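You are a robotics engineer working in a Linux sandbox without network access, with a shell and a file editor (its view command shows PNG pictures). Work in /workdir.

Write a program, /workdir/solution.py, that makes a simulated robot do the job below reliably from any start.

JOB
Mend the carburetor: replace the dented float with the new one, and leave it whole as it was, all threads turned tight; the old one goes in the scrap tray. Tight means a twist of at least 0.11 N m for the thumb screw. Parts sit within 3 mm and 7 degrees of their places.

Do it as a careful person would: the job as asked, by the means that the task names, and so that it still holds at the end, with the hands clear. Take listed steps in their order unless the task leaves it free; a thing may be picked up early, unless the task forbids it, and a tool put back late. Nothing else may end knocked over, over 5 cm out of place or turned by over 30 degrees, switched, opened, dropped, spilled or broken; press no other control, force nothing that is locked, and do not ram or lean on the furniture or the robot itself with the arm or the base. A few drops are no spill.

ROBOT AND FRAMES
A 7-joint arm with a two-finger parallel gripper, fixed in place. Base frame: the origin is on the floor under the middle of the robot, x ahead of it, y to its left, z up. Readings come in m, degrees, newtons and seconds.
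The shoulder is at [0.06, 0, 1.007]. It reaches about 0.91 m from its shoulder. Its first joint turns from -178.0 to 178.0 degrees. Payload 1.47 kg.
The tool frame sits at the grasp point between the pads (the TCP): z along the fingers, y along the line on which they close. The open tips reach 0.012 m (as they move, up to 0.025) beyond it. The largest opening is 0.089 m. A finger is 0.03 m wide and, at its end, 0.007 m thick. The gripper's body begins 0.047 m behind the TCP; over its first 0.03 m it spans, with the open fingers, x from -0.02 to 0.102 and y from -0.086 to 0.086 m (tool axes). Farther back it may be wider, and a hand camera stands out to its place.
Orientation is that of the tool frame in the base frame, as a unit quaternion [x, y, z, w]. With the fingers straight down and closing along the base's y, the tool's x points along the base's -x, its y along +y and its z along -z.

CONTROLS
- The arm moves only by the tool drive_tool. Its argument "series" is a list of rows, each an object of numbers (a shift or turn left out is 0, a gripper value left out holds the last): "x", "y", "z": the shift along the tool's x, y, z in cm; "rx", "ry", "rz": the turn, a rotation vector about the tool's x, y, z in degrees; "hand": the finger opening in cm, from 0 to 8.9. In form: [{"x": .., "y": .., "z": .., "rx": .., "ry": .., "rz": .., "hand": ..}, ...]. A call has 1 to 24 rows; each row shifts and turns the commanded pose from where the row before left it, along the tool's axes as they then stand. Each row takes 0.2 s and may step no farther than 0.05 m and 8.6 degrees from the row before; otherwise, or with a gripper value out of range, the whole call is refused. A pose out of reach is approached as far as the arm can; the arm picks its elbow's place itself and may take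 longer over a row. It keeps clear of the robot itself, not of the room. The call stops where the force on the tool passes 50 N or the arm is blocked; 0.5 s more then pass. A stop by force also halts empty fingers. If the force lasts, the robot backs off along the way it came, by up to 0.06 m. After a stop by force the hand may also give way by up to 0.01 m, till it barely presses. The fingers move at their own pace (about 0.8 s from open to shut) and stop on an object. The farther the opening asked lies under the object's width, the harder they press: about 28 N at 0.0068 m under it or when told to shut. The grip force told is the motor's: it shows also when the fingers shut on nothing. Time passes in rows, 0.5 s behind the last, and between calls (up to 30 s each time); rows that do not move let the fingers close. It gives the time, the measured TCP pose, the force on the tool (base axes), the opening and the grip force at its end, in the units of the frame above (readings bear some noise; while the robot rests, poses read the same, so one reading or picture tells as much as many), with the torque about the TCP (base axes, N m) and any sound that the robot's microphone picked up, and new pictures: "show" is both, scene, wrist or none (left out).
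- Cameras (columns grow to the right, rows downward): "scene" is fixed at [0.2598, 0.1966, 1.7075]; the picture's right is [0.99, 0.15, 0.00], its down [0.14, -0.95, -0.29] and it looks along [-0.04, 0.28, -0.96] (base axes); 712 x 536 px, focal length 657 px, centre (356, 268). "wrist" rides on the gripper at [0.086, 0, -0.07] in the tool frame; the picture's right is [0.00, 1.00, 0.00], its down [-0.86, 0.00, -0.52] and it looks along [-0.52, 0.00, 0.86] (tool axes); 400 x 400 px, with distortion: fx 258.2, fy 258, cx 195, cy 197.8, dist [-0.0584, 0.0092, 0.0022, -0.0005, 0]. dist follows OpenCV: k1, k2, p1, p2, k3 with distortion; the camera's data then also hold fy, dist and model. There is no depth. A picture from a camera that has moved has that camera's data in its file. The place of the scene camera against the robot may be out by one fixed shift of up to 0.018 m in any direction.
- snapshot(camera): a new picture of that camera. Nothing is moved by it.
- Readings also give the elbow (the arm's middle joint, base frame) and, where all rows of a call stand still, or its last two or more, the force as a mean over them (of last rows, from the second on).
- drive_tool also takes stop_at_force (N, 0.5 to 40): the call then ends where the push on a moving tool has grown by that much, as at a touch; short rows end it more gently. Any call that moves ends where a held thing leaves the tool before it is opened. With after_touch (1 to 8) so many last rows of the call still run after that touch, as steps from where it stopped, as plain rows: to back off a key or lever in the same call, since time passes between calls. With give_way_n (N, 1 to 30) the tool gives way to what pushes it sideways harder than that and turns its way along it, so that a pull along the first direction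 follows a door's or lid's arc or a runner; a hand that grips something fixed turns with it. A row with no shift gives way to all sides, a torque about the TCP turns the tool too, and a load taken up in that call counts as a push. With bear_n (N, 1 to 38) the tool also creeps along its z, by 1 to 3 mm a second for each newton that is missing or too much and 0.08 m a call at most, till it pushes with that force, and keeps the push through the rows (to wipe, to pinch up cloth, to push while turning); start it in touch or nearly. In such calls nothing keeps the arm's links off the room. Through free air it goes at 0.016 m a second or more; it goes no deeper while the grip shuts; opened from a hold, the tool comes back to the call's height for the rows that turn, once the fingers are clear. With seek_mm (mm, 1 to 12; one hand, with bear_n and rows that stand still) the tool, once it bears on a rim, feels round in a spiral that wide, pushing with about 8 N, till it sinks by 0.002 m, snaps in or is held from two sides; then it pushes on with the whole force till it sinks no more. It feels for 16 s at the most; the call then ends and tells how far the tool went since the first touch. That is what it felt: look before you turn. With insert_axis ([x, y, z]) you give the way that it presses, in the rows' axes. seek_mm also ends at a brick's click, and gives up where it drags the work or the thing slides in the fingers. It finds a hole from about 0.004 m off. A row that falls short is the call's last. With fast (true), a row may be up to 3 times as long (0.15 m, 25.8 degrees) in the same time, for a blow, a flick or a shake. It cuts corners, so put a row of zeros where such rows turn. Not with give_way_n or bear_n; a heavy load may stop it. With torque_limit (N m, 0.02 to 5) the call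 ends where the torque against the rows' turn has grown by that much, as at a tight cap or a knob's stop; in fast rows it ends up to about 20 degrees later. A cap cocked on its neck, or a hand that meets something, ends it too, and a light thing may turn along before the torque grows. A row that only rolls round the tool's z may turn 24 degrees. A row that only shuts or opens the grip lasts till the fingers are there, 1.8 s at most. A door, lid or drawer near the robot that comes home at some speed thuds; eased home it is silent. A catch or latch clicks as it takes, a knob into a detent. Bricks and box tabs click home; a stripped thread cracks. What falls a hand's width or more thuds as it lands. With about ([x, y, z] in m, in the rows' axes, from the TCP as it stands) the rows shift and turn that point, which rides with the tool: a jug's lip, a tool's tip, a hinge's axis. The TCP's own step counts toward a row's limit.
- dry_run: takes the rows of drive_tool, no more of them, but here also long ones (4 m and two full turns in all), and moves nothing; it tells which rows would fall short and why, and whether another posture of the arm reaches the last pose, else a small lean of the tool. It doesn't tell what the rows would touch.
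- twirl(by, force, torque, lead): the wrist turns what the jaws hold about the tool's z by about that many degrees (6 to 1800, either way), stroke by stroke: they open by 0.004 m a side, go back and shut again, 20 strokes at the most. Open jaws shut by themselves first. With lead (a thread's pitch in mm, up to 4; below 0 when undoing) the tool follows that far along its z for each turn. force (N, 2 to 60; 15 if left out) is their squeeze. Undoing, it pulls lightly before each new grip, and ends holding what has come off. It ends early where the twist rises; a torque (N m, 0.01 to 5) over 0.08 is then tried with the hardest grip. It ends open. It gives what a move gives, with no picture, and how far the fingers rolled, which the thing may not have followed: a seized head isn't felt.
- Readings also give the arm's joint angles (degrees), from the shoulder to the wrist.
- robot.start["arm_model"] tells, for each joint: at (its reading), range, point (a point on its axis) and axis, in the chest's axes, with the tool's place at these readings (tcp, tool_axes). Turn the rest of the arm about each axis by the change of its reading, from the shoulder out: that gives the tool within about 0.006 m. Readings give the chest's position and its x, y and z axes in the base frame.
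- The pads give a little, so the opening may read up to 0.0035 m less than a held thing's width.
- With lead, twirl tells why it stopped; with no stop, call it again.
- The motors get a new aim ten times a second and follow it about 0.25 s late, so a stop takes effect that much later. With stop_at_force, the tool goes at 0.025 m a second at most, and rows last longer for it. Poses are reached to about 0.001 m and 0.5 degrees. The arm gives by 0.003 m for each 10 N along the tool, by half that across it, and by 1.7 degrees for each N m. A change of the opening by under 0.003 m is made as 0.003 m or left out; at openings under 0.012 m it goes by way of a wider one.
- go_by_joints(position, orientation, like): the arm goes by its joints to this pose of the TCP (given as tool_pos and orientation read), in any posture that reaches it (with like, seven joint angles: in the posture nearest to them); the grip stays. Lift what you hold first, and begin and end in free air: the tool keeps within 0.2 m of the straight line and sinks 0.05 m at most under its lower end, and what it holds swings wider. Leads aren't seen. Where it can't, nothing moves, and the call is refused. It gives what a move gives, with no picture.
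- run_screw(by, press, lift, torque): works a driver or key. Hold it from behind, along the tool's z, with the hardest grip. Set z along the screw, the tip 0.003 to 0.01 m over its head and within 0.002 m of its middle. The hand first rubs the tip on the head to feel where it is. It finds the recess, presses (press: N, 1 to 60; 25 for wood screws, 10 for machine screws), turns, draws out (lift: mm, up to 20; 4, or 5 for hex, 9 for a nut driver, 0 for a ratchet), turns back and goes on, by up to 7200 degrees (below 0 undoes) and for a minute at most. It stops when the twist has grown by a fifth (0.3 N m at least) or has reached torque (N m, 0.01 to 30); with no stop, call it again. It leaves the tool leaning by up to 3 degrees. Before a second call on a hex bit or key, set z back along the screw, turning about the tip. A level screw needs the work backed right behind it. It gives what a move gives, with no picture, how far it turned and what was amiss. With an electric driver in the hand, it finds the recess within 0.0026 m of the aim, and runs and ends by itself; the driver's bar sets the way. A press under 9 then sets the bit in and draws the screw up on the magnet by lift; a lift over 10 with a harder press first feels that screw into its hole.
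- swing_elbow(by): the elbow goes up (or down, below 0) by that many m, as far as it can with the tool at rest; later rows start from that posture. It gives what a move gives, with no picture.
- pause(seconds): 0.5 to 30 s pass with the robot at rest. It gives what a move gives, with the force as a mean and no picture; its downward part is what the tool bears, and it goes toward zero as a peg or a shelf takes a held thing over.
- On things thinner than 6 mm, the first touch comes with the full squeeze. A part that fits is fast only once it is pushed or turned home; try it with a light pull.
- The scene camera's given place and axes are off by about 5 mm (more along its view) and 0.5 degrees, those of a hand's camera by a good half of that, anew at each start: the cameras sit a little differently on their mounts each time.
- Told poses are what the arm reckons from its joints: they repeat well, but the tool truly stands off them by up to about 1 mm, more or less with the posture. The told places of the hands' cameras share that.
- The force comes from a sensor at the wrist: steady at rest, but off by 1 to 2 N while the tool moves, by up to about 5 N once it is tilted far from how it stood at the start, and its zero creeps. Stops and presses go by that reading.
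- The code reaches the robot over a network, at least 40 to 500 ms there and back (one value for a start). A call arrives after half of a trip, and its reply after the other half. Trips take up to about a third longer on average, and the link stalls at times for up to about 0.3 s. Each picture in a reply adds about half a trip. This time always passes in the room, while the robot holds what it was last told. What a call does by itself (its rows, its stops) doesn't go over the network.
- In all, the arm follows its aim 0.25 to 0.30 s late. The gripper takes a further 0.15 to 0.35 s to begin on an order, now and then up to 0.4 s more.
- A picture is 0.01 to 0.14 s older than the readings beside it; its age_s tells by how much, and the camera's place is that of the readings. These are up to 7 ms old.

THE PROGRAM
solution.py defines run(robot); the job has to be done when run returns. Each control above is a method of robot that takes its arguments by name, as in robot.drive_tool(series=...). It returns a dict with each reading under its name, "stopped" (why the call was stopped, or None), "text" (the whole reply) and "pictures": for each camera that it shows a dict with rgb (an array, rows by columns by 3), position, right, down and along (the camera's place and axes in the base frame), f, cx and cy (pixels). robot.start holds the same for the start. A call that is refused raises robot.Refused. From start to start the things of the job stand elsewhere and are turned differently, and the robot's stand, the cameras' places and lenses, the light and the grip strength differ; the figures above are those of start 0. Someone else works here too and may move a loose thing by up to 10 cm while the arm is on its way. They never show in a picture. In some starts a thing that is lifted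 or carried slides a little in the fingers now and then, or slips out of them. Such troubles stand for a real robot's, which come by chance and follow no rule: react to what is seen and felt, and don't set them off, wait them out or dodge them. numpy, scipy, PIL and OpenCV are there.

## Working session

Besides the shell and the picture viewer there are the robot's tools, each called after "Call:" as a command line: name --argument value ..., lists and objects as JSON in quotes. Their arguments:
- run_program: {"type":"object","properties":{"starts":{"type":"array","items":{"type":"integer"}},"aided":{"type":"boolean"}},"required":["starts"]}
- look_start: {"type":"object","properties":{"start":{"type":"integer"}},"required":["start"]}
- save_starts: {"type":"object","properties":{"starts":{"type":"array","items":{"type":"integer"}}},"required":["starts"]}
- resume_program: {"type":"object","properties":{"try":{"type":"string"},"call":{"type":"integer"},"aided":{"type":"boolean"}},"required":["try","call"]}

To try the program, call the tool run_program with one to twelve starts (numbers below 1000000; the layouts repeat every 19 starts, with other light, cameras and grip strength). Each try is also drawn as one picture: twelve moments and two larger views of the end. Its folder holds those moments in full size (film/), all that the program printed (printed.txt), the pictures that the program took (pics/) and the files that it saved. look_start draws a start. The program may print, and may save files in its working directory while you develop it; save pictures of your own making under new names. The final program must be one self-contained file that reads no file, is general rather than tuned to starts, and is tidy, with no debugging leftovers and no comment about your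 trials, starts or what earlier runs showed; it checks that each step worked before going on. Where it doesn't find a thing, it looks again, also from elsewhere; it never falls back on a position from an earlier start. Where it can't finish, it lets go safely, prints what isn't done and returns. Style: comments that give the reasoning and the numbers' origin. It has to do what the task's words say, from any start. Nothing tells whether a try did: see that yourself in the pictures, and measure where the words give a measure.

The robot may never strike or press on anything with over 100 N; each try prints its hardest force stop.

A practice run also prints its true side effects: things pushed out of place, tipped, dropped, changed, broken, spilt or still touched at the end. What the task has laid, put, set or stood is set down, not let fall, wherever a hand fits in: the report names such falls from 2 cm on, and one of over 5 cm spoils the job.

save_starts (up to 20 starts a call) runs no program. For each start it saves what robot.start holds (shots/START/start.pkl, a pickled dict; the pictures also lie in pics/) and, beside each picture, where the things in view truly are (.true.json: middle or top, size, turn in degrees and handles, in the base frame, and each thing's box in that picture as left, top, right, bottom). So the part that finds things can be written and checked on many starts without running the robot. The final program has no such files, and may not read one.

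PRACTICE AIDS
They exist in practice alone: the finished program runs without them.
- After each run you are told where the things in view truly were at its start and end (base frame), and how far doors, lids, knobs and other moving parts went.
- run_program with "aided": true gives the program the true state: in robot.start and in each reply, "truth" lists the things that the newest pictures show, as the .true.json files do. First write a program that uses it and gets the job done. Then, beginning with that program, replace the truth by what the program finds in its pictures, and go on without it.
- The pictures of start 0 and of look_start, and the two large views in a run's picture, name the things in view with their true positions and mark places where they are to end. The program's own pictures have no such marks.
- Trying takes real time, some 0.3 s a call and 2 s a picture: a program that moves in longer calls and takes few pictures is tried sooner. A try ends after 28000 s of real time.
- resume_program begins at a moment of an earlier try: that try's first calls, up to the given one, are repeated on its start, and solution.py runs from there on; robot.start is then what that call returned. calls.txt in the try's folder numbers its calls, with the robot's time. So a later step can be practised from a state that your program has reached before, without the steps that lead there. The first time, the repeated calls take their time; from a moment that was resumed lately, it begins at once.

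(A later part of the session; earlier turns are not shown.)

```bash
cd /workdir && cat src/40_arm.py src/50_room.py
```

```text
# --------------------------------------------------------------------------
# The arm
# --------------------------------------------------------------------------

# The hand camera in the tool frame, from the robot's data sheet.
CAMERA_AT, CAMERA_LOOKS = np.array([0.086, 0.0, -0.07]), np.array([-0.517, 0.0, 0.856])
WIDE_OPEN, REACH = 0.088, 0.91
# The last joint ends 175 degrees to either side of "camera away from the robot"; this leaves it a reserve.
MAX_TWIST = 162.0
# From the arm model: the links' lengths, by how many degrees they are cranked, and the wrist's place behind the TCP.
UPPER_ARM, FOREARM, CRANKS = 0.298, 0.351, (10.2, 12.7)
WRIST_BACK, WRIST_ASIDE = 0.247, 0.076


def camera_side(tool):
    """The bearing towards which the camera stands; taken from the closing line, so that a tilt does not change it."""
    return bearing(tool[:3, 1]) + 90.0


def looking_at(point, side, tilt, distance):
    """The tool pose that has a point in the middle of the hand camera's picture."""
    tool = hand_down(point, side, tilt)
    return shifted(tool, -tool[:3, :3] @ (CAMERA_AT + distance * CAMERA_LOOKS))


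class Arm:
    """Moves the tool to poses in the base frame, and takes pictures."""

    def __init__(self, robot):
        self.robot, start = robot, robot.start
        self.shoulder = start["chest position"] + np.array(start["arm_model"]["point"][0]) @ start["chest axes"]
        self.wood, self.correction = {}, np.eye(4)
        self.held_width = None
        self.note(start)

    def note(self, reply, aim=None):
        """Takes in a reply. `aim` is the commanded pose, from which the next rows count."""
        self.reply, self.opening, self.force = reply, reply["grip_width"], np.array(reply["contact_force"])
        self.tool = frame(Rotation.from_quat(reply["orientation"]).as_matrix(), reply["tool_pos"])
        # Each move ends about 0.5 mm off its aim, at random. Counting from the measured pose would add that error
        # to the next move's, so the measurement only nudges the reckoned aim.
        self.aim = self.tool if aim is None or reply["stopped"] else between(aim, self.tool, 0.25)
        # The pads give by up to 3.5 mm; an opening far below that means that they hold nothing.
        if self.held_width and ("left the tool" in (reply["stopped"] or "") or self.opening < self.held_width - 6 * MM):
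            self.held_width = None
            raise Trouble("it slipped out of the fingers")

    def azimuth(self, point):
        return bearing(point - self.shoulder)

    def twist(self, tool):
        """How far the camera is turned from the side facing away from the robot: about minus the last joint's angle."""
        twist = wrap(camera_side(tool) - self.azimuth(tool[:3, 3]))
        if abs(wrap(camera_side(tool) - camera_side(self.aim))) > 3:
            return twist
        # With the elbow swung aside, the hand as it stands may be wound up past 180 degrees.
        wound = -self.reply["joint angles"][6]
        return wound + wrap(twist - wound)

    def wrist_radius(self, tool):
        """How far the wrist would be from the robot's middle."""
        return np.hypot(*(place(tool, (0, 0, -WRIST_BACK)) - self.shoulder)[:2])

    def posture(self, tool):
        """The joint angles of the plain posture at a pose (elbow up, the arm in one plane); None if it has none."""
        along, hub = tool[:3, 2], place(tool, (0, 0, -WRIST_BACK)) - self.shoulder
        forearm = hub * (1, 1, 0)
        # The wrist stands off the tool's axis towards the elbow, whose place depends on it in turn.
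        for _ in range(4):
            wrist = hub - WRIST_ASIDE * unit(forearm - (forearm @ along) * along)
            outward, span = unit(wrist * (1, 1, 0)), np.linalg.norm(wrist)
            if not 0.15 < span < UPPER_ARM + FOREARM - 0.005:
                return None
            slope = np.degrees(np.arccos(wrist[2] / span))
            upper = slope - corner(UPPER_ARM, span, FOREARM) - CRANKS[0]
            lower = slope + corner(FOREARM, span, UPPER_ARM) + CRANKS[1]
            forearm = np.sin(np.radians(lower)) * outward + np.cos(np.radians(lower)) * UP
        hinge = unit(np.cross(forearm, along))
        return np.array([bearing(outward), upper, 0.0, lower - upper, turn_about(forearm, np.cross(UP, outward), hinge),
                         turn_about(hinge, forearm, along), turn_about(along, hinge, -tool[:3, 1])])

    def strain(self, tool):
        """How bad a pose is for the wrist; infinite near a joint's end. Almost straight, it spins as the hand moves."""
        joints = self.posture(tool)
        if joints is None or abs(joints[4]) > 150 or not 8 < joints[5] < 165 or abs(joints[6]) > 170:
            return np.inf
        return 4 * max(25 - joints[5], 0) + max(abs(joints[4]) - 90, 0)

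    def wound_up(self):
        """Whether the elbow or the wrist has drifted far from the plain posture, as they do over many moves."""
        plain = self.posture(self.tool)
        return plain is not None and np.abs(self.reply["joint angles"] - plain)[[2, 4]].max() > 50

    def path(self, start, goal, step=0.04, turn=8.0):
        """Poses along a straight line, at most `turn` degrees apart, turning the way that spares the last joint."""
        swing = (self.twist(goal) - self.twist(start)
                 + wrap(self.azimuth(goal[:3, 3]) - self.azimuth(start[:3, 3])))
        unswung = frame(pose(yaw=-swing)[:3, :3] @ goal[:3, :3], goal[:3, 3])
        length, angle = apart(start, unswung)
        count = int(max(length / step, (abs(swing) + angle) / turn)) + 1
        poses = [(between(start, unswung, k / count), swing * k / count) for k in range(1, count + 1)]
        return [frame(pose(yaw=yaw)[:3, :3] @ T[:3, :3], T[:3, 3]) for T, yaw in poses]

    def rows(self, poses):
        steps = [inverse(a) @ b for a, b in zip([self.aim] + poses, poses)]
        return [dict(zip(("x", "y", "z", "rx", "ry", "rz"),
                         np.r_[100 * step[:3, 3], np.degrees(turn_vector(step[:3, :3]))].tolist())) for step in steps]

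    def reaches(self, poses):
        """Whether the arm could go from pose to pose without meeting itself or the end of a joint."""
        if max(np.linalg.norm(T[:3, 3] - self.shoulder) for T in poses) > REACH:
            return False
        way = [T for ends in zip([self.aim] + poses, poses) for T in self.path(*ends, step=0.5, turn=75)]
        return "would fall short" not in self.robot.dry_run(series=self.rows(way))

    def follow(self, poses, opening=None, **options):
        """Drives through the poses, a row for each. Returns whether a touch (stop_at_force) ended the move."""
        for first in range(0, len(poses), 24):
            part = poses[first:first + 24]
            rows = self.rows(part)
            if opening is not None:
                rows[0]["hand"] = float(100 * opening)
            self.note(self.robot.drive_tool(series=rows, **options), part[-1])
            if "as much as was asked" in (self.reply["stopped"] or ""):
                return True
            # A row that falls short ends the call without a word, so the arrival is checked.
            length, angle = apart(self.tool, part[-1])
            if self.reply["stopped"] or length > 6 * MM or angle > 3:
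                self.aim = self.tool
                raise Trouble("the arm met something") if self.reply["stopped"] else OutOfReach("the arm fell short")
        return False

    def move(self, goal, step=0.04, opening=None):
        self.follow(self.path(self.aim, goal, step), opening)

    def feel(self, goal, force=4.0, creep=0.0):
        """Moves at 20 mm/s, the last `creep` metres at 6 mm/s, and stops at a touch; returns whether there was one.

        A stop comes 0.25 s late and the arm gives 0.3 mm per newton, so these speeds add about 17 and 5 N."""
        length = apart(self.aim, goal)[0]
        slow_from = between(self.aim, goal, 1 - min(creep / (length + 1e-9), 1.0))
        poses = self.path(self.aim, slow_from, 4 * MM) if length > creep else []
        poses += self.path(slow_from, goal, 1.2 * MM) if creep else []
        return self.follow(poses, stop_at_force=force)

    def seek(self, radius):
        """Feels round on a rim, pushing lightly, until the held part sinks in."""
        down = (-UP @ self.tool[:3, :3]).tolist()
        self.note(self.robot.drive_tool(series=[{"x": 0.0}] * 2, bear_n=8, seek_mm=radius / MM, insert_axis=down))
        # A search that is given up leaves the arm's aim out on its spiral; an absolute order puts that right.
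        self.go_by_joints(self.tool, self.reply["joint angles"])

    def open(self, opening):
        self.held_width = None
        if abs(opening - self.opening) > 2 * MM:
            self.note(self.robot.drive_tool(series=[{"hand": float(100 * opening)}]), self.aim)

    def shut(self):
        self.note(self.robot.drive_tool(series=[{"hand": 0.0}]), self.aim)

    def twirl(self, turns, pitch, **options):
        """Turns what the fingers hold along its thread. Returns the turns made and why it stopped early, if it did."""
        self.held_width = None
        self.note(self.robot.twirl(by=360.0 * turns, lead=float(np.sign(turns) * pitch / MM), force=30, **options))
        return self.reply["fingers rolled"] / 360.0, self.reply["stopped"] or ""

    def raise_elbow(self):
        self.note(self.robot.swing_elbow(by=0.3), self.aim)

    def go_by_joints(self, goal, joints):
        turn = Rotation.from_matrix(goal[:3, :3]).as_quat().tolist()
        with suppress(self.robot.Refused):
            self.note(self.robot.go_by_joints(position=goal[:3, 3].tolist(), orientation=turn,
                                              like=[float(angle) for angle in joints]))

    def unfold(self, goal):
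        """Goes by the joints to a pose in the plain posture; in a straight line if that is refused."""
        plain = self.posture(goal)
        if plain is not None:
            self.go_by_joints(goal, plain)
        self.move(goal)

    def picture(self, camera="wrist"):
        """Taken after a row of rest: it is older than the pose told with it, so the arm must have stopped swaying."""
        self.note(self.robot.drive_tool(series=[{"x": 0.0}], show=camera), self.aim)
        return self.reply["pictures"][camera]

    def view_of(self, picture, camera="wrist", tool=None):
        wood = self.wood[camera] if camera in self.wood else bench_colour([picture])
        if camera == "scene":
            return View(picture, wood, camera_pose(picture))
        return View(picture, wood, camera_pose(picture) @ self.correction, self.tool if tool is None else tool,
                    self.opening)

    def look(self, camera="wrist"):
        return self.view_of(self.picture(camera), camera)
# --------------------------------------------------------------------------
# Room for the hand
# --------------------------------------------------------------------------

class Thing:
    """A shape, the pose in which it was last seen, and whether it is believed to be there still."""

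    def __init__(self, shape, T=None):
        self.shape, self.pose, self.known = shape, T, T is not None
        self.tight, self.missed_at = False, np.full(3, np.inf)

    def solids(self):
        return [Solid(place(self.pose, solid.points), solid.cue) for solid in self.shape.solids]

    def middle(self):
        points = place(self.pose, self.shape.points)
        return (points.min(axis=0) + points.max(axis=0)) / 2


def surface(corners, spacing):
    """Points on the faces of a box."""
    low, high = corners.min(axis=0), corners.max(axis=0)
    grid = np.array(np.meshgrid(*[np.linspace(a, b, int((b - a) / spacing) + 2) for a, b in zip(low, high)]))
    points = grid.reshape(3, -1).T
    return points[(np.isclose(points, low) | np.isclose(points, high)).any(axis=1)]


@lru_cache(maxsize=None)
def hand_points(millimetres, fingers_only=False):
    """Points on the hand at an opening. Its body, whose sizes are less well known, is taken 3 mm larger."""
    fingers, links, body = hand_boxes(millimetres * MM)
    upper = links + [corners + 3 * MM * np.sign(corners - corners.mean(axis=0)) for corners in body]
    return np.vstack([surface(corners, 3.5 * MM) for corners in fingers]
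                     + [surface(corners, 8 * MM) for corners in upper if not fingers_only])


@lru_cache(maxsize=None)
def part_points(shape):
    return np.vstack([surface(solid.points, 4 * MM) if len(solid.points) == 8 else np.vstack(
        [(solid.points - solid.points.mean(axis=0)) * (share, share, 1) + solid.points.mean(axis=0)
         for share in (1.0, 0.8, 0.6, 0.4, 0.2)]) for solid in shape.solids])


# A grip is the tool's pose in the part's frame, the part's width there, and how much it is disliked. A grip on the
# edge of a plate also tells which grip it becomes when the plate is lifted and swings flat between the pads.
Grip = namedtuple("Grip", "tool width cost becomes", defaults=[None])


@lru_cache(maxsize=None)
def grips(shape, askew):
    """All ways to pinch a shape, 15 degrees apart, in which the fingers meet it with their pads alone.

    In grips that are askew the closing fingers first turn the part, so it is not known exactly how they hold it."""
    found = []
    for (middle, line, width, dislike), sign, angle in itertools.product(shape.pinches, (1, -1), range(0, 360, 15)):
        closing = sign * line
        along = turn_matrix(np.radians(angle) * closing) @ np.roll(line, 1)
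        square = frame(np.column_stack([np.cross(closing, along), closing, along]), np.array(middle) * MM)
        fingers = np.vstack([hand_points(int(width) + gap, True) for gap in (8 if askew else 3, 12)])
        # The tips reach `depth` mm past the pinch's middle, which lies `aside` mm off the pads' middle.
        ways = [(0, skew) for skew in (-15, 15, -30, 30)] if askew else [(aside, 0) for aside in (0, -4, 4, -8, 8)]
        for depth, (aside, skew) in itertools.product((8, 5, 3), ways):
            tool = square @ pose(-aside * MM, 0, depth * MM - fingertip_reach(width * MM), yaw=skew)
            points = place(tool, fingers)
            if min(solid.distance(points).min() for solid in shape.solids) > 0.5 * MM:
                found.append(Grip(tool, width * MM, dislike + 0.7 * (8 - depth) ** 2 + 2.5 * abs(aside) + abs(skew)))
    return found


def edge_grips(edge):
    """Ways to pinch the air horn's plate by its faces, at the edge with that bearing and clear of the throat.

    Lying on its back, the plate is level and too low for a level hand. It is then wedged at a slant between one pad and
    the other's tip, which holds at up to twice the pads' angle of friction. The hand can also lean along the edge."""
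    rim = pose(y=0.0 if edge % 180 else -15 * MM, yaw=edge) @ pose(60 * MM, 0, 3 * MM, pitch=-90)
    for flip, slant, along in itertools.product((1, -1), (0, 25, 50, 60), (0, 30, -30)):
        # The tips reach 13 mm past the edge; leaning, they meet it with a corner, which is given 3 mm more.
        past, corner_ahead = (16 * MM, 7.5 * MM) if along else (13 * MM, 0.0)
        behind = pose(z=-corner_ahead, pitch=along) @ pose(z=-fingertip_reach(6 * MM))
        cos, sin = np.cos(np.radians(slant)), np.sin(np.radians(slant))
        yield Grip(rim @ pose(z=past / cos / 2, yaw=90 * flip, roll=slant * flip) @ pose(z=past / 2) @ behind,
                   (6.3 * MM + past * sin) / cos, slant + abs(along),
                   Grip(rim @ pose(z=past / cos, yaw=90 * flip) @ behind, 6 * MM, 0))


class Bench:
    """A map of the bench around the carburetor, in the carburetor's frame: what is bare, and how high things stand."""

    # The work area reaches SIDE to either side. On the left the bench ends at a wall, which has the bench's colour.
    HALF, CELL, SIDE, WALL = 0.5, 1 * MM, 0.335, -0.405
    # What the carburetor has below its top face: base plate, flange, throttle lever, fuel inlet with nut, four bolts.
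    FITTINGS = [box(-85, 85, -50, 88, -115, -107), box(-62, 62, -6, 68, -80, -64), box(-76, -59, 10, 52, -75, -24),
                box(17, 24, -87, -59, -26, -18), box(11, 30, -67, -59, -31, -12),
                *(cylinder(7.5, -107, -103, x, y) for x in (-74, 74) for y in (-40, 78))]
    # The body in convex pieces that leave the bowl and its notches open; they hide things from the camera.
    BULK = [box(-59, 59, -59, 59, -45, -31.5), box(-59, 59, 1, 59, -45, -1), box(-59, 59, -59, -52.7, -45, -1),
            box(-59, -41, -59, 59, -45, -7), box(41, 59, -59, 59, -45, -7), box(-45, 45, 10, 50, -115, -45),
            FITTINGS[1]]

    def __init__(self, carburetor, views):
        self.frame, self.z = carburetor, carburetor[2, 3] + BENCH_Z
        self.local = inverse(carburetor)
        self.bulk = [Solid(place(carburetor, corners)) for corners in self.BULK]
        size = int(2 * self.HALF / self.CELL)

        # The bench's colour on a 4 mm grid: the median over the views that show each place.
        steps = (np.arange(size // 4) * 4 + 2) * self.CELL - self.HALF
        x, y = np.meshgrid(steps, steps)
        ground = place(carburetor, np.dstack([x, y, np.full_like(x, BENCH_Z)]))
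        colours = []
        for view in views:
            hidden = ~view.shows(ground.reshape(-1, 3), self.bulk).reshape(x.shape)
            colours.append(np.ma.array(view.read(cv2.blur(view.channels, (3, 3)), view.project(ground)),
                                       mask=np.dstack([hidden] * 3)))
        colour = np.ma.median(np.ma.array(colours), axis=0)
        r, g, b = np.moveaxis(colour.filled(0.0), 2, 0)

        # The floor is only a little less red than the bench, so the front edge is found as a long straight step
        # in redness: over 0.04 there, under 0.02 along the grain.
        redness = np.ma.log((colour[..., 0] + 0.1) / (colour[..., 1] + 0.1))[:, np.abs(steps) < 0.25]
        step = np.ma.median(redness[3:] - redness[:-3], axis=1).filled(1.0)
        self.front = steps[1:-2][(step > 0.032) & (steps[1:-2] < -0.1)].max(initial=-self.HALF)
        bare = (tint(r, g, b) < 0.3) & (g > 0.2) & (y > self.front + 0.005)
        bare = cv2.morphologyEx(bare.astype(np.uint8), cv2.MORPH_CLOSE, np.ones((3, 3)))
        self.bare = cv2.resize(bare, (size, size), interpolation=cv2.INTER_NEAREST)

        self.fixed = np.full((size, size), self.z, np.float32)
        # A large white patch behind the carburetor is the leaflet on its stand, 0.27 m tall. It leans away, rising
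        # less than 2 mm for each mm behind its foot.
        paper = ((b > 1.35 * r) & (g > 0.9) & (y > 0.1)).astype(np.uint8)
        for contour in cv2.findContours(paper, cv2.RETR_EXTERNAL, cv2.CHAIN_APPROX_SIMPLE)[0]:
            if cv2.contourArea(contour) * (4 * self.CELL) ** 2 > 0.003:
                self.stamp(self.fixed, at_height_all(ground[contour[:, 0, 1], contour[:, 0, 0]], self.z + 0.27), 5)
        np.minimum(self.fixed, self.z + 2 * self.CELL * np.cumsum(self.fixed > self.z + 0.1, axis=0), out=self.fixed)
        # Whatever stands beyond the work area's sides is taken to be as tall as the ignition leads there.
        across = np.arange(size) * self.CELL - self.HALF
        self.fixed[(self.bare == 0) & (np.abs(across) > self.SIDE)] = self.z + 0.23
        self.fixed[:, across < self.WALL] = self.z + 2.0
        for corners in self.FITTINGS + [box(-59.2, 59.2, -59.2, 59.2, -12, -0.2)]:
            self.stamp(self.fixed, place(carburetor, corners), 2)
        for dowel in BODY.solids[1:]:
            self.stamp(self.fixed, place(carburetor, dowel.points), 1)
        # The bowl, less 1 mm all round; its floor is 30.5 mm down.
        cv2.fillPoly(self.fixed, [self.cells(place(carburetor, box(-38.4, 38.4, -50.4, -1, 0, 0)[[0, 2, 6, 4]]))],
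                     float(carburetor[2, 3] - 30.5 * MM))
        self.furnish([])

    def cells(self, points):
        cells = np.round((place(self.local, points)[:, :2] + self.HALF) / self.CELL)
        return np.clip(cells, 0, 2 * self.HALF / self.CELL - 1).astype(np.int32)

    def stamp(self, heights, points, margin):
        """Raises the map to the points' top over their outline, widened by `margin` cells."""
        hull = cv2.convexHull(self.cells(points))
        low, high = np.maximum(hull.min(axis=(0, 1)) - margin, 0), hull.max(axis=(0, 1)) + margin + 1
        patch = heights[low[1]:high[1], low[0]:high[0]]
        mask = np.zeros(patch.shape, np.uint8)
        cv2.fillConvexPoly(mask, hull - low, 1)
        cv2.polylines(mask, [hull - low], True, 1, 2 * margin)
        np.maximum(patch, points[:, 2].max(), out=patch, where=mask > 0)

    def furnish(self, things):
        self.heights = self.fixed.copy()
        for thing in things:
            if thing.shape is TRAY:
                rim = place(thing.pose, outline(63, 48, 9, 28))
                self.stamp(self.heights, at_height_all(rim, self.z + TRAY_FLOOR), 0)
                for ends in zip(rim, np.roll(rim, 1, axis=0)):
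                    self.stamp(self.heights, np.array(ends), 5)
            else:
                for solid in thing.shape.solids:
                    self.stamp(self.heights, place(thing.pose, solid.points), 2)
        # Fast moves have no fine force stop. They keep 10 mm from all sides, since the arm cuts corners, and stay
        # over the tallest loose thing (37 mm) everywhere, since somebody may have moved it.
        self.padded = np.maximum(cv2.dilate(self.heights, np.ones((21, 21))), self.z + 37 * MM)

    def clearance(self, points, fast=False):
        """How far the points could be lowered before one meets something; below 0 they are in something."""
        column, row = self.cells(points).T
        return (points[:, 2] - (self.padded if fast else self.heights)[row, column]).min()

    def has_room(self, tool, millimetres):
        """Whether the hand, opened that far, stands 1.5 mm clear. The bench alone is much quicker to test."""
        points = hand_points(millimetres)
        return ((points @ tool[2, :3]).min() + tool[2, 3] > self.z + 1.5 * MM
                and self.clearance(place(tool, points)) > 1.5 * MM)

    def depth(self, points):
        """How far the deepest of the points lies inside the carburetor's body."""
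        return -min(solid.distance(points).min() for solid in self.bulk)

    def covers(self, point):
        """Whether a point lies where things can have got to. The parts drawn on the leaflet seem to lie behind it."""
        x, y, _ = place(self.local, point)
        column, row = self.cells(point[None])[0]
        return (abs(x) < self.SIDE + 0.05 and self.front - 0.02 < y < 0.35
                and (y < 0.1 or self.fixed[row, column] < self.z + 0.1))

    def ways_out(self, point, level):
        """Shifts that take a thing resting at a level farther into the open, each with the room that it gains."""
        tall = (self.heights > level + 8 * MM).astype(np.uint8)
        room = (cv2.distanceTransform(1 - tall, cv2.DIST_L2, 5) - cv2.distanceTransform(tall, cv2.DIST_L2, 5)) * MM
        # It stays 8 mm from any drop, and 60 mm from the bench's edge.
        floor, lengths, ways = cv2.erode(self.heights, np.ones((21, 21))), np.arange(0, 0.12, 0.005), []
        for heading in range(0, 360, 15):
            shifts = lengths[:, None] * pose(yaw=heading)[:3, 0]
            column, row = self.cells(point + shifts).T
            gains = np.minimum(room[row, column], 0.06) - room[row[0], column[0]]
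            safe = (floor[row, column] > level - 0.025) & (place(self.local, point + shifts)[:, 1] > self.front + 0.06)
            worth = (gains - 0.2 * lengths) * np.cumprod((gains > -3 * MM) & safe | (lengths < 0.01))
            if worth.max() > 3 * MM:
                ways.append((shifts[worth.argmax()], worth.max()))
        return ways

    def shun(self, point, radius):
        cv2.circle(self.bare, self.cells(point[None])[0].tolist(), int(radius / self.CELL), 0, -1)

    def free_spots(self, half_size, count=6):
        """Bare places for a thing, best first: with room for the hand around it, but not far from the carburetor."""
        free = (self.bare > 0) & (self.heights < self.z + 1 * MM)
        room = cv2.distanceTransform(np.pad(free, 1).astype(np.uint8), cv2.DIST_C, 3)[1:-1:5, 1:-1:5] * self.CELL
        x, y = np.meshgrid(*[np.arange(len(room)) * 5 * self.CELL - self.HALF] * 2)
        # Up to 45 mm of room all round is worth having: an open finger needs that much. The arm's links pass
        # over what lies behind the carburetor, and the leaflet stands there, so the front is preferred.
        cost = np.hypot(x, y) + 0.3 * np.maximum(y, 0) - 4 * np.minimum(room - half_size, 0.045)
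        cost[(room < half_size + 6 * MM) | (np.abs(x) > self.SIDE - half_size - 0.02)] = np.inf
        spots = []
        while len(spots) < count and np.isfinite(cost.min()):
            at = np.unravel_index(cost.argmin(), cost.shape)
            spots.append(place(self.frame, (x[at], y[at], BENCH_Z)))
            cost[np.hypot(x - x[at], y - y[at]) < 0.05] = np.inf
        return spots
```

```bash
cd /workdir && cat src/60_finding.py src/80_job.py
```

```text
# --------------------------------------------------------------------------
# Finding things
# --------------------------------------------------------------------------

def spot_carburetor(view):
    """The carburetor's rough pose from its two red screws, or None.

    Their heads are 100 mm apart, which gives the distance. That puts the small ones drawn on the leaflet far
    below any bench."""
    fits, (_, areas, middles) = [], view.red_patches
    for pair in map(list, itertools.permutations(range(1, len(areas)), 2)):
        rays = view.on_level(middles[pair], view.eye[2] - 1.0) - view.eye
        heads = view.eye + rays * 0.1 / np.linalg.norm(rays[0] - rays[1])
        discs = areas[pair] * view.pixel_size(heads.mean(axis=0)) ** 2 / (np.pi * 0.01 ** 2)
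        if 0.6 < heads[0, 2] < 1.1 and 0.5 < discs.min() and discs.max() < 2.2:
            T = pose(*heads.mean(axis=0), yaw=bearing(heads[0] - heads[1])) @ pose(0, 40 * MM, -22 * MM)
            fits.append(fit(HORN, T, [view], np.array([0.01, 0.01, 0.01, 1e-4, 1e-4, 0.1]), reaches=(4, 3, 2.5)))
    best = max(fits, key=merit, default=None)
    return best.pose if best and merit(best) > 0.45 else None


def merit(found):
    """A fit's support, discounted where less than half of the thing is in sight or its colour is missing or spills."""
    return found.support * min(2 * found.seen, 1.0) * min(4 * found.colour, 1.0) * max(1 - 4 * found.spill, 0.1)


class Workplace:
    """What is known of the bench and of the things on it, and the looks that keep this up to date."""

    # Below this merit a fit is taken to have missed its thing; true fits reach 0.6 to 1, false ones 0.2 to 0.4.
    FOUND = 0.5

    def __init__(self, arm):
        self.arm, self.bench = arm, None
        self.body, self.horn, self.block, self.tray = Thing(BODY), Thing(HORN), Thing(BLOCK), Thing(TRAY)
        self.baffle, self.old_float, self.new_float = Thing(BAFFLE), Thing(OLD_FLOAT), Thing(NEW_FLOAT)
        self.screws = [Thing(SCREW), Thing(SCREW)]
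        self.things = [self.horn, self.block, self.tray, self.baffle, self.old_float, self.new_float] + self.screws
        # The thing in the fingers, and its pose in the tool frame.
        self.held, self.in_hand = None, None

    def find_carburetor(self):
        """Brings the hand over the carburetor and returns its rough pose."""
        arm, pictures = self.arm, self.arm.robot.start["pictures"]
        scene = arm.view_of(pictures["scene"], "scene")
        seen = [spot_carburetor(view) for view in (scene, arm.view_of(pictures["wrist"]))]
        points = [T[:3, 3] for T in seen if T is not None]
        # Failing that, the hand looks where the fixed camera looks, and to either side of it.
        watched = scene.on_level([scene.centre], arm.shoulder[2] - 0.2)[0]
        points += [place(pose(*arm.shoulder, yaw=arm.azimuth(watched) + turn), (0.42, 0, -0.17))
                   for turn in (0, -25, 25, -50)]
        arm.move(at_height(arm.aim, max(arm.aim[2, 3], points[0][2] + 0.3)), opening=WIDE_OPEN)
        for _ in range(len(points)):
            point = points.pop(0)
            arm.unfold(looking_at(point, arm.azimuth(point), 20, 0.4))
            T = spot_carburetor(arm.look())
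            if T is not None:
                return T
            # The arm may have been in the fixed camera's way before.
            T = spot_carburetor(arm.look("scene"))
            if T is not None and np.linalg.norm(T[:3, 3] - point) > 0.05:
                points.insert(0, T[:3, 3])
        raise Trouble("the carburetor was not found")

    def survey(self):
        """Looks at the carburetor from all sides: that calibrates the hand camera, places the parts, maps the bench."""
        arm = self.arm
        rough = self.find_carburetor()
        middle, shots = place(rough, (0, 0, 15 * MM)), []
        # Twist, tilt and distance. The hand stays 50 mm over the throat and short of the leaflet.
        for twist, tilt, distance in [(0, 25, 0.35), (0, 0, 0.23), (70, 0, 0.2), (70, 25, 0.25), (135, 10, 0.21),
                                      (0, 25, 0.23), (-70, 25, 0.2), (-70, 0, 0.25), (-135, 10, 0.21)]:
            arm.move(looking_at(middle, arm.azimuth(middle) + twist, tilt, distance))
            shots.append((arm.picture(), "wrist", arm.tool))
        arm.wood["wrist"] = bench_colour([shot[0] for shot in shots])
        arm.correction = calibrate([arm.view_of(*shot) for shot in shots])
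        views = [arm.view_of(*shot) for shot in shots]

        heads = [Solid(place(rough, cylinder(10, 6, 24, *hole))) for hole in SCREW_HOLES]
        found = fit(HORN, rough, views[1:], LEVEL, reaches=(12, 8, 6, 4, 3, 2.5), blockers=heads)
        if merit(found) < self.FOUND:
            raise Trouble("the carburetor does not look as it should")
        self.body.pose = self.horn.pose = found.pose
        self.body.known = self.horn.known = True
        self.bench = Bench(found.pose, views)
        for screw, hole in zip(self.screws, SCREW_HOLES):
            screw.pose = found.pose @ pose(*np.array(hole) * MM, SCREW_TIGHT_Z)
            screw.known = True
        # The baffle is still hidden, but its knob stands 15 mm up into the air horn, which must be lifted over it.
        self.baffle.pose = found.pose @ BAFFLE_HOME
        # These only need rough places for now; each is looked at closely when its turn comes.
        for thing in (self.tray, self.block, self.new_float):
            fits = self.search(thing, views[0], self.bench.z, thing.shape.ups[:1])
            if fits and merit(fits[0]) > 0.35:
                thing.pose = fits[0].pose

    def others(self, *apart_from):
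        return [t for t in self.things if t.pose is not None and t is not self.held and t not in apart_from]

    def neighbours(self, thing):
        """The things on the bench that stand nearer to a thing than an open finger is thick, nearest first."""
        points = place(thing.pose, part_points(thing.shape))
        gaps = [(min(solid.distance(points).min() for solid in other.solids()), other) for other in self.others(thing)
                if other.shape.bottom(other.pose) < self.bench.z + 2 * MM]
        return [other for gap, other in sorted(gaps, key=lambda pair: pair[0]) if gap < 25 * MM]

    def blockers(self, thing):
        """What can hide a thing. The tray is too low and open for that."""
        solids = [solid for other in self.others(thing, self.tray) if other.known for solid in other.solids()]
        if self.held not in (None, thing):
            solids += Thing(self.held.shape, self.arm.tool @ self.in_hand).solids()
        return solids + ([] if thing is self.body else self.bench.bulk)

    def clearance(self, tool, opening=None):
        """How far the hand, with what it holds, could sink from a pose and still be free to move fast."""
        points = hand_points(int(round((self.arm.opening if opening is None else opening) / (4 * MM))) * 4)
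        if self.held:
            points = np.vstack([points, place(self.in_hand, part_points(self.held.shape))])
        return self.bench.clearance(place(tool, points), fast=True)

    def above(self, tool, margin=0.015):
        """The pose, raised as far as it takes to be clear of everything."""
        self.bench.furnish(self.others())
        return shifted(tool, max(margin - self.clearance(tool), 0.0) * UP)

    def finger_room(self, opening):
        """The least clearance that the hand has while its fingers swing to an opening."""
        self.bench.furnish(self.others())
        return min(self.clearance(self.arm.aim, width) for width in np.linspace(self.arm.opening, opening, 5))

    def set_fingers(self, opening):
        """Sets the empty fingers, after rising as far as it takes for them to catch on nothing."""
        room = self.finger_room(opening)
        if room < 5 * MM:
            self.arm.feel(shifted(self.arm.aim, (0.008 - room) * UP), force=14)
        self.arm.open(opening)

    def resting(self):
        """A pose high over the carburetor, far from the wall and the leaflet."""
        point = place(self.bench.frame, (0, -0.02, 0.2))
        return hand_down(point, self.arm.azimuth(point))

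    def route(self, goal):
        """The legs of a way through free air: up, across and down, but no higher than it takes to pass 10 mm clear."""
        self.bench.furnish(self.others())
        level = min(self.arm.aim[2, 3], goal[2, 3])
        while True:
            ends = [at_height(T, max(T[2, 3], level)) for T in (self.arm.aim, goal)]
            room = min(self.clearance(T) for T in self.arm.path(*ends, 0.012))
            if room > 0.01:
                return ends + [goal]
            level += max(0.012 - room, 0.005)

    def go(self, legs):
        arm = self.arm
        for leg in legs:
            length, angle = apart(arm.aim, leg)
            poses = arm.path(arm.aim, leg, 0.025 if self.held else 0.04) if length > 1 * MM or angle > 1 else []
            while poses:
                # Wound up, the arm lets its elbow swing out, some 20 mm a row. It is 60 mm thick and could hit the wall.
                if place(self.bench.local, arm.reply["elbow"])[0] < Bench.WALL + 0.18:
                    arm.raise_elbow()
                count = 4 if arm.wound_up() else 24
                arm.follow(poses[:count])
                del poses[:count]

    def unwind(self):
        """Restores the plain posture if need be. That may swing the hand 0.2 m aside, so it is done in the open."""
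        arm, rest = self.arm, self.resting()
        for goal in (frame(arm.aim[:3, :3], rest[:3, 3]), rest):
            if arm.wound_up():
                with suppress(OutOfReach):
                    self.go(self.route(goal))
                with suppress(OutOfReach):
                    if apart(arm.aim, rest)[0] < 0.06:
                        arm.unfold(rest)

    def travel(self, goal):
        """Goes to a pose in free air. With a thing in the fingers the arm is unwound only if it has to be."""
        if not self.held or not self.arm.reaches(self.route(goal)):
            self.unwind()
        legs = self.route(goal)
        if not self.arm.reaches(legs):
            raise OutOfReach("the arm cannot get there")
        self.go(legs)

    def look_at(self, point, twist=0, tilt=25, distance=0.2):
        """A view of a point, from as near that side and distance as there is room and the arm reaches."""
        self.bench.furnish(self.others())
        side = np.copysign(1, twist)
        # Twist, tilt, and how far the whole view leans back towards the robot, which serves for far points.
        for twist, tilt, back in [(twist, tilt, 0), (twist, 0, 0), (twist + 40 * side, 0, 0), (50 * side, -15, 0),
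                                  (twist, tilt, 20), (twist, tilt, 35)]:
            pivot = pose(*point, yaw=self.arm.azimuth(point), pitch=-back)
            for farther in np.arange(0, 0.25, 0.02):
                tool = pivot @ looking_at(np.zeros(3), twist, 0 if self.held else tilt, distance + farther)
                if self.clearance(tool) > 0.015:
                    break
            with suppress(OutOfReach):
                self.travel(self.above(tool))
                # Wide open, the fingers hide the least.
                if not self.held and self.finger_room(WIDE_OPEN) > 0.012:
                    self.arm.open(WIDE_OPEN)
                return self.arm.look()
        raise OutOfReach("the arm cannot bring the camera there")

    def refit(self, thing, views, freedom=LYING):
        """Updates a thing's pose from views of the place where it should be; returns whether it is there."""
        found = fit(thing.shape, thing.pose, views, freedom, blockers=self.blockers(thing))
        thing.known = merit(found) > self.FOUND
        if thing.known:
            thing.pose = found.pose
        return thing.known

    def confirm(self, thing, view):
        """Makes sure from one close view that nobody has moved a thing.

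        This view shares the arm's error in this posture, but is surer of nothing else than the earlier views from
        several sides were; so the pose is moved halfway."""
        found = fit(thing.shape, thing.pose, [view], reaches=(5, 4, 3, 2.5), blockers=self.blockers(thing))
        if merit(found) < 0.3 or apart(found.pose, thing.pose)[0] > 4 * MM:
            # If it was missed in this very place before, and then found there, it is only hard to see from here.
            if np.linalg.norm(thing.pose[:3, 3] - thing.missed_at) > 3 * MM:
                thing.known, thing.missed_at = False, thing.pose[:3, 3]
                raise Trouble(f"the {thing.shape.name} is not where it was")
        elif merit(found) > 0.6:
            halfway = between(thing.pose, found.pose, 0.5)
            thing.pose = frame(thing.pose[:3, :3], halfway[:3, 3]) if thing.shape is SCREW else halfway

    def screw_places(self):
        """The poses in which a screw stands in a hole: tight, on its thread's start, or in the block."""
        holes = [(self.body, hole, z) for hole in SCREW_HOLES for z in (SCREW_TIGHT_Z, SCREW_START_Z)]
        holes += [(self.block, hole, SCREW_PARKED_Z) for hole in BLOCK_HOLES if self.block.pose is not None]
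        return [holder.pose @ pose(*np.array(hole) * MM, z) for holder, hole, z in holes]

    def search(self, thing, view, level, ups, count=3):
        """Fits of a thing anywhere on the bench, best first, but for those that are some other thing's picture."""
        shape, blockers = thing.shape, self.blockers(thing)
        # The screws look like each other, and pieces of the air horn and the tray like a brass float.
        alike = (HORN, TRAY) if thing is self.new_float else (shape,)
        taken = [solid for other in self.others(thing) if other.known and other.shape in alike
                 for solid in other.solids()]

        def mistaken(T):
            sight = view.eye + 2 * (T[None, :3, 3] - view.eye)
            # The open body has the air horn's outline, but a fit to it reaches into the body.
            return (not self.bench.covers(T[:3, 3]) or any(solid.hides(view.eye, sight, 1 * MM)[0] for solid in taken)
                    or shape is HORN and self.bench.depth(place(T, part_points(shape))) > 4 * MM)

        starts = [T for up in ups for T in candidates(shape, view, level, up, count, blockers)]
        starts += ([] if thing.pose is None else [thing.pose]) + (self.screw_places() if shape is SCREW else [])
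        fits = [fit(shape, T, [view], reaches=(6, 4, 2.5), blockers=blockers) for T in starts if not mistaken(T)]
        return sorted((found for found in fits if not mistaken(found.pose)), key=merit, reverse=True)

    def search_at(self, thing, view, point, up):
        """Fits of a thing that lies one way up, with its middle as high as a point."""
        level = point[2] - np.ptp(place(turned_up(up), thing.shape.points)[:, 2]) / 2
        return self.search(thing, view, max(level, self.bench.z), [up], 2)

    def recognise(self, thing, point, views):
        """The best fit of a thing near a point, whichever way up and at whatever height it lies."""
        shape, blockers, eye = thing.shape, self.blockers(thing), views[0].eye
        fits = []
        for up in list(shape.ups) + ([Z] if shape is SCREW else []):
            for rough in self.search_at(thing, views[0], point, up)[:3]:
                # One view gives the sight line to it; the others tell how far along that line it is.
                ray = rough.pose[:3, 3] - eye
                lifts = self.bench.z + np.arange(0, 0.15, 0.006) - shape.bottom(rough.pose)
                tries = [shifted(rough.pose, ray * lift / ray[2]) for lift in lifts]
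                for T in (rough.pose, tries[0], max(tries, key=lambda T: colour_seen(shape, T, views))):
                    fits.append(fit(shape, T, views, LEVEL, blockers=blockers))
        # Upside down and a little raised, a float looks much the same; so resting on the bench counts for a fit.
        best = max((found for found in fits if merit(found) > 0.15), default=None,
                   key=lambda found: merit(found) + 0.1 * (abs(shape.bottom(found.pose) - self.bench.z) < 2 * MM))
        return self.refine(thing, best.pose, views) if best else NO_FIT

    def refine(self, thing, T, views, expected=()):
        """Fits a thing as resting flat where it should or could; as raised or leaning if the views clearly say so."""
        shape, blockers = thing.shape, self.blockers(thing)
        if not shape.pinches:
            return fit(shape, shape.stood(T, self.bench.z), views, blockers=blockers)
        free = fit(shape, T, views, LEVEL, blockers=blockers)

        def near(poses):
            gaps = [(S - free.pose)[:3, 3] for S in poses]
            return [S for S, gap in zip(poses, gaps) if np.hypot(*gap[:2]) < 5 * MM and abs(gap[2]) < 10 * MM]

        holes = near(self.screw_places()) if shape is SCREW and lean(T) < 20 else []
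        rests = holes or near([*expected, shape.stood(free.pose, self.bench.z)])
        best = max([NO_FIT] + [fit(shape, S, views, blockers=blockers) for S in rests], key=merit)
        best = free if merit(free) > merit(best) + 0.1 else best
        # A hole holds a screw upright, and too little of it shows there to measure a lean.
        if holes and merit(best) > self.FOUND:
            return best
        starts = [free.pose] + (self.leanings(shape, free.pose, views, blockers) if merit(best) < 0.8 else [])
        leaning = max((fit(shape, S, views, LOOSE, blockers=blockers) for S in starts), key=merit)
        return leaning if merit(leaning) > max(merit(free), merit(best)) + 0.1 else best

    @staticmethod
    def leanings(shape, T, views, blockers):
        """First guesses at how a thing leans. A screw may point any way; its red tells which are worth a fit."""
        if shape is SCREW:
            poses = [pose(*T[:3, 3], yaw=yaw, pitch=pitch) for pitch in (30, 60, 90, 120) for yaw in range(0, 360, 20)]
            return sorted(poses, key=lambda S: red_spill(S, views, blockers))[:8]
        return [frame(turn_matrix(np.radians(tip) * axis) @ T[:3, :3], T[:3, 3])
                for tip in (20, -20, 40, -40) for axis in pose(yaw=bearing(T[:3, 0]))[:3, :2].T]

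    def hints(self, thing):
        """Points at which a thing may be: where it was last, then what views of the whole bench suggest."""
        if thing.pose is not None:
            yield thing.middle()
        last = self.bench.frame[:3, 3] if thing.pose is None else thing.pose[:3, 3]
        looks = [(last, 0, 28)] + [(place(self.bench.frame, (x, y, 0)), twist, tilt) for x, y, twist, tilt in [
            (0, -0.04, 0, 28), (0.17, -0.05, 0, 28), (-0.17, -0.05, 0, 28), (0, 0.1, 0, 10), (0.1, 0, 110, 0),
            (-0.1, 0, -110, 0), (0.27, 0.08, 0, 28), (-0.27, 0.08, 0, 28)]]
        # A part that has been dropped can also lie in the bowl or on top of the carburetor.
        levels = [self.bench.z] + [self.bench.frame[2, 3] + z for z in (-0.01, 0.012) if thing.shape.pinches]
        for point, twist, tilt in looks:
            try:
                view = self.look_at(np.r_[point[:2], self.bench.z], twist, tilt, 0.38)
            except OutOfReach:
                continue
            fits = [found for level in levels for found in self.search(thing, view, level, thing.shape.searched_ups)]
            offered = []
            for found in sorted(fits, key=merit, reverse=True):
                pixel = view.project(found.pose[:3, 3])
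                new = all(np.linalg.norm(pixel - p) > 15 for p in offered)
                if merit(found) > 0.35 and new and len(offered) < 2:
                    offered.append(pixel)
                    yield Thing(thing.shape, found.pose).middle()

    def open_sides(self, thing, point, distance):
        """Twists and tilts for looks at a point: from above and from the sides, the unobstructed ones first."""
        blockers = self.blockers(thing)

        def hidden(side):
            eye = place(looking_at(point, self.arm.azimuth(point) + side[0], side[1], distance), CAMERA_AT)
            return any(solid.hides(eye, point[None], 8 * MM)[0] for solid in blockers)

        return sorted([(0, 25), (75, 5), (-75, 5), (0, 0), (130, 5), (-130, 5), (40, 0), (-40, 0)], key=hidden)

    def inspect(self, thing, point):
        """Looks for a thing near a point, and from three sides if there is a sign of it; returns the best fit."""
        distance = 0.19 + np.ptp(thing.shape.points, axis=0).max() / 2
        first = self.open_sides(thing, point, distance)[0]
        views = [self.look_at(point, *first, distance)]
        glimpse = max((found for up in thing.shape.searched_ups for found in self.search_at(thing, views[0], point, up)),
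                      key=merit, default=NO_FIT)
        if merit(glimpse) < 0.3:
            return NO_FIT
        point = Thing(thing.shape, glimpse.pose).middle()
        for side in self.open_sides(thing, point, distance):
            with suppress(OutOfReach):
                views += [self.look_at(point, *side, distance)] if side != first and len(views) < 3 else []
        return self.recognise(thing, point, views) if len(views) > 1 else NO_FIT

    def locate(self, thing):
        """Finds out where a thing is and how it lies, looking farther afield until it is found."""
        thing.known, best = False, NO_FIT
        for point in self.hints(thing):
            with suppress(OutOfReach):
                best = max(best, self.inspect(thing, point), key=merit)
            # Straight rims match other edges by chance, so more is asked of them before the search ends early.
            if merit(best) > (0.75 if thing.shape.rims else self.FOUND):
                break
        if merit(best) < self.FOUND:
            raise Lost(f"the {thing.shape.name} was not found")
        thing.pose, thing.known = best.pose, True
# --------------------------------------------------------------------------
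# The job
# --------------------------------------------------------------------------

class Repair(Handler):
    def steps(self):
        """The order of the leaflet, each step with the words that tell that it is still to do."""
        horn_seat = Seat(self.body, np.eye(4), 7 * MM)
        baffle_seat = Seat(self.body, BAFFLE_HOME, 6 * MM)
        float_seat = Seat(self.body, FLOAT_HOME, 9 * MM, slack=X)
        threads = [Thread(self.body, hole) for hole in SCREW_HOLES]
        return [("find the carburetor", self.survey),
                ("take out the first screw", lambda: self.park_screw(self.screws[0])),
                ("take out the second screw", lambda: self.park_screw(self.screws[1])),
                ("lift off the air horn", lambda: self.bring(self.horn, Parking())),
                ("lift out the baffle", lambda: self.take_out(self.baffle, baffle_seat, Parking())),
                ("put the dented float in the tray", lambda: self.take_out(self.old_float, float_seat, Bin(self.tray))),
                ("fit the new float", lambda: self.bring(self.new_float, float_seat)),
                ("put the baffle back", lambda: self.bring(self.baffle, baffle_seat)),
                ("put the air horn back", lambda: self.bring(self.horn, horn_seat)),
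                ("tighten the first screw", lambda: self.bring(self.screws[0], threads[0])),
                ("tighten the second screw", lambda: self.bring(self.screws[1], threads[1])),
                ("see that the dented float is still in the tray", self.look_into_tray)]

    def park_screw(self, screw):
        if not self.block.known:
            self.locate(self.block)
        self.bring(screw, self.free_hole(screw))

    def take_out(self, thing, seat, goal):
        """Moves a part that has just been laid bare; the open body is measured in the same views."""
        views = [self.look_at(self.body.pose[:3, 3], twist, 15, 0.2) for twist in (-70, 0, 70)]
        self.refit(self.body, views, LEVEL)
        thing.pose = self.body.pose @ seat.offset
        self.refit(thing, views)
        self.bring(thing, goal)

    def look_into_tray(self):
        if not self.check(self.old_float, Bin(self.tray)):
            self.bring(self.old_float, Bin(self.tray))

    def attempt(self, step):
        """Does a step, and once more from the beginning if it has failed."""
        try:
            step()
        except Trouble:
            if self.bench:
                self.recover()
            step()

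    def withdraw(self):
        """Sets down whatever is still held, and takes the hand well clear."""
        for _ in range(3):
            try:
                if self.bench:
                    self.recover()
                    if self.held:
                        self.put(Anywhere())
                    self.travel(self.resting())
                return
            except (Trouble, self.arm.robot.Refused) as trouble:
                print(f"While withdrawing: {trouble}.")


def run(robot):
    repair = Repair(Arm(robot))
    steps = repair.steps()
    try:
        while steps:
            repair.attempt(steps[0][1])
            steps.pop(0)
    except (Trouble, robot.Refused) as trouble:
        print(f"Stopped: {trouble}. Not done: {'; '.join(name for name, _ in steps)}.")
    repair.withdraw()
```

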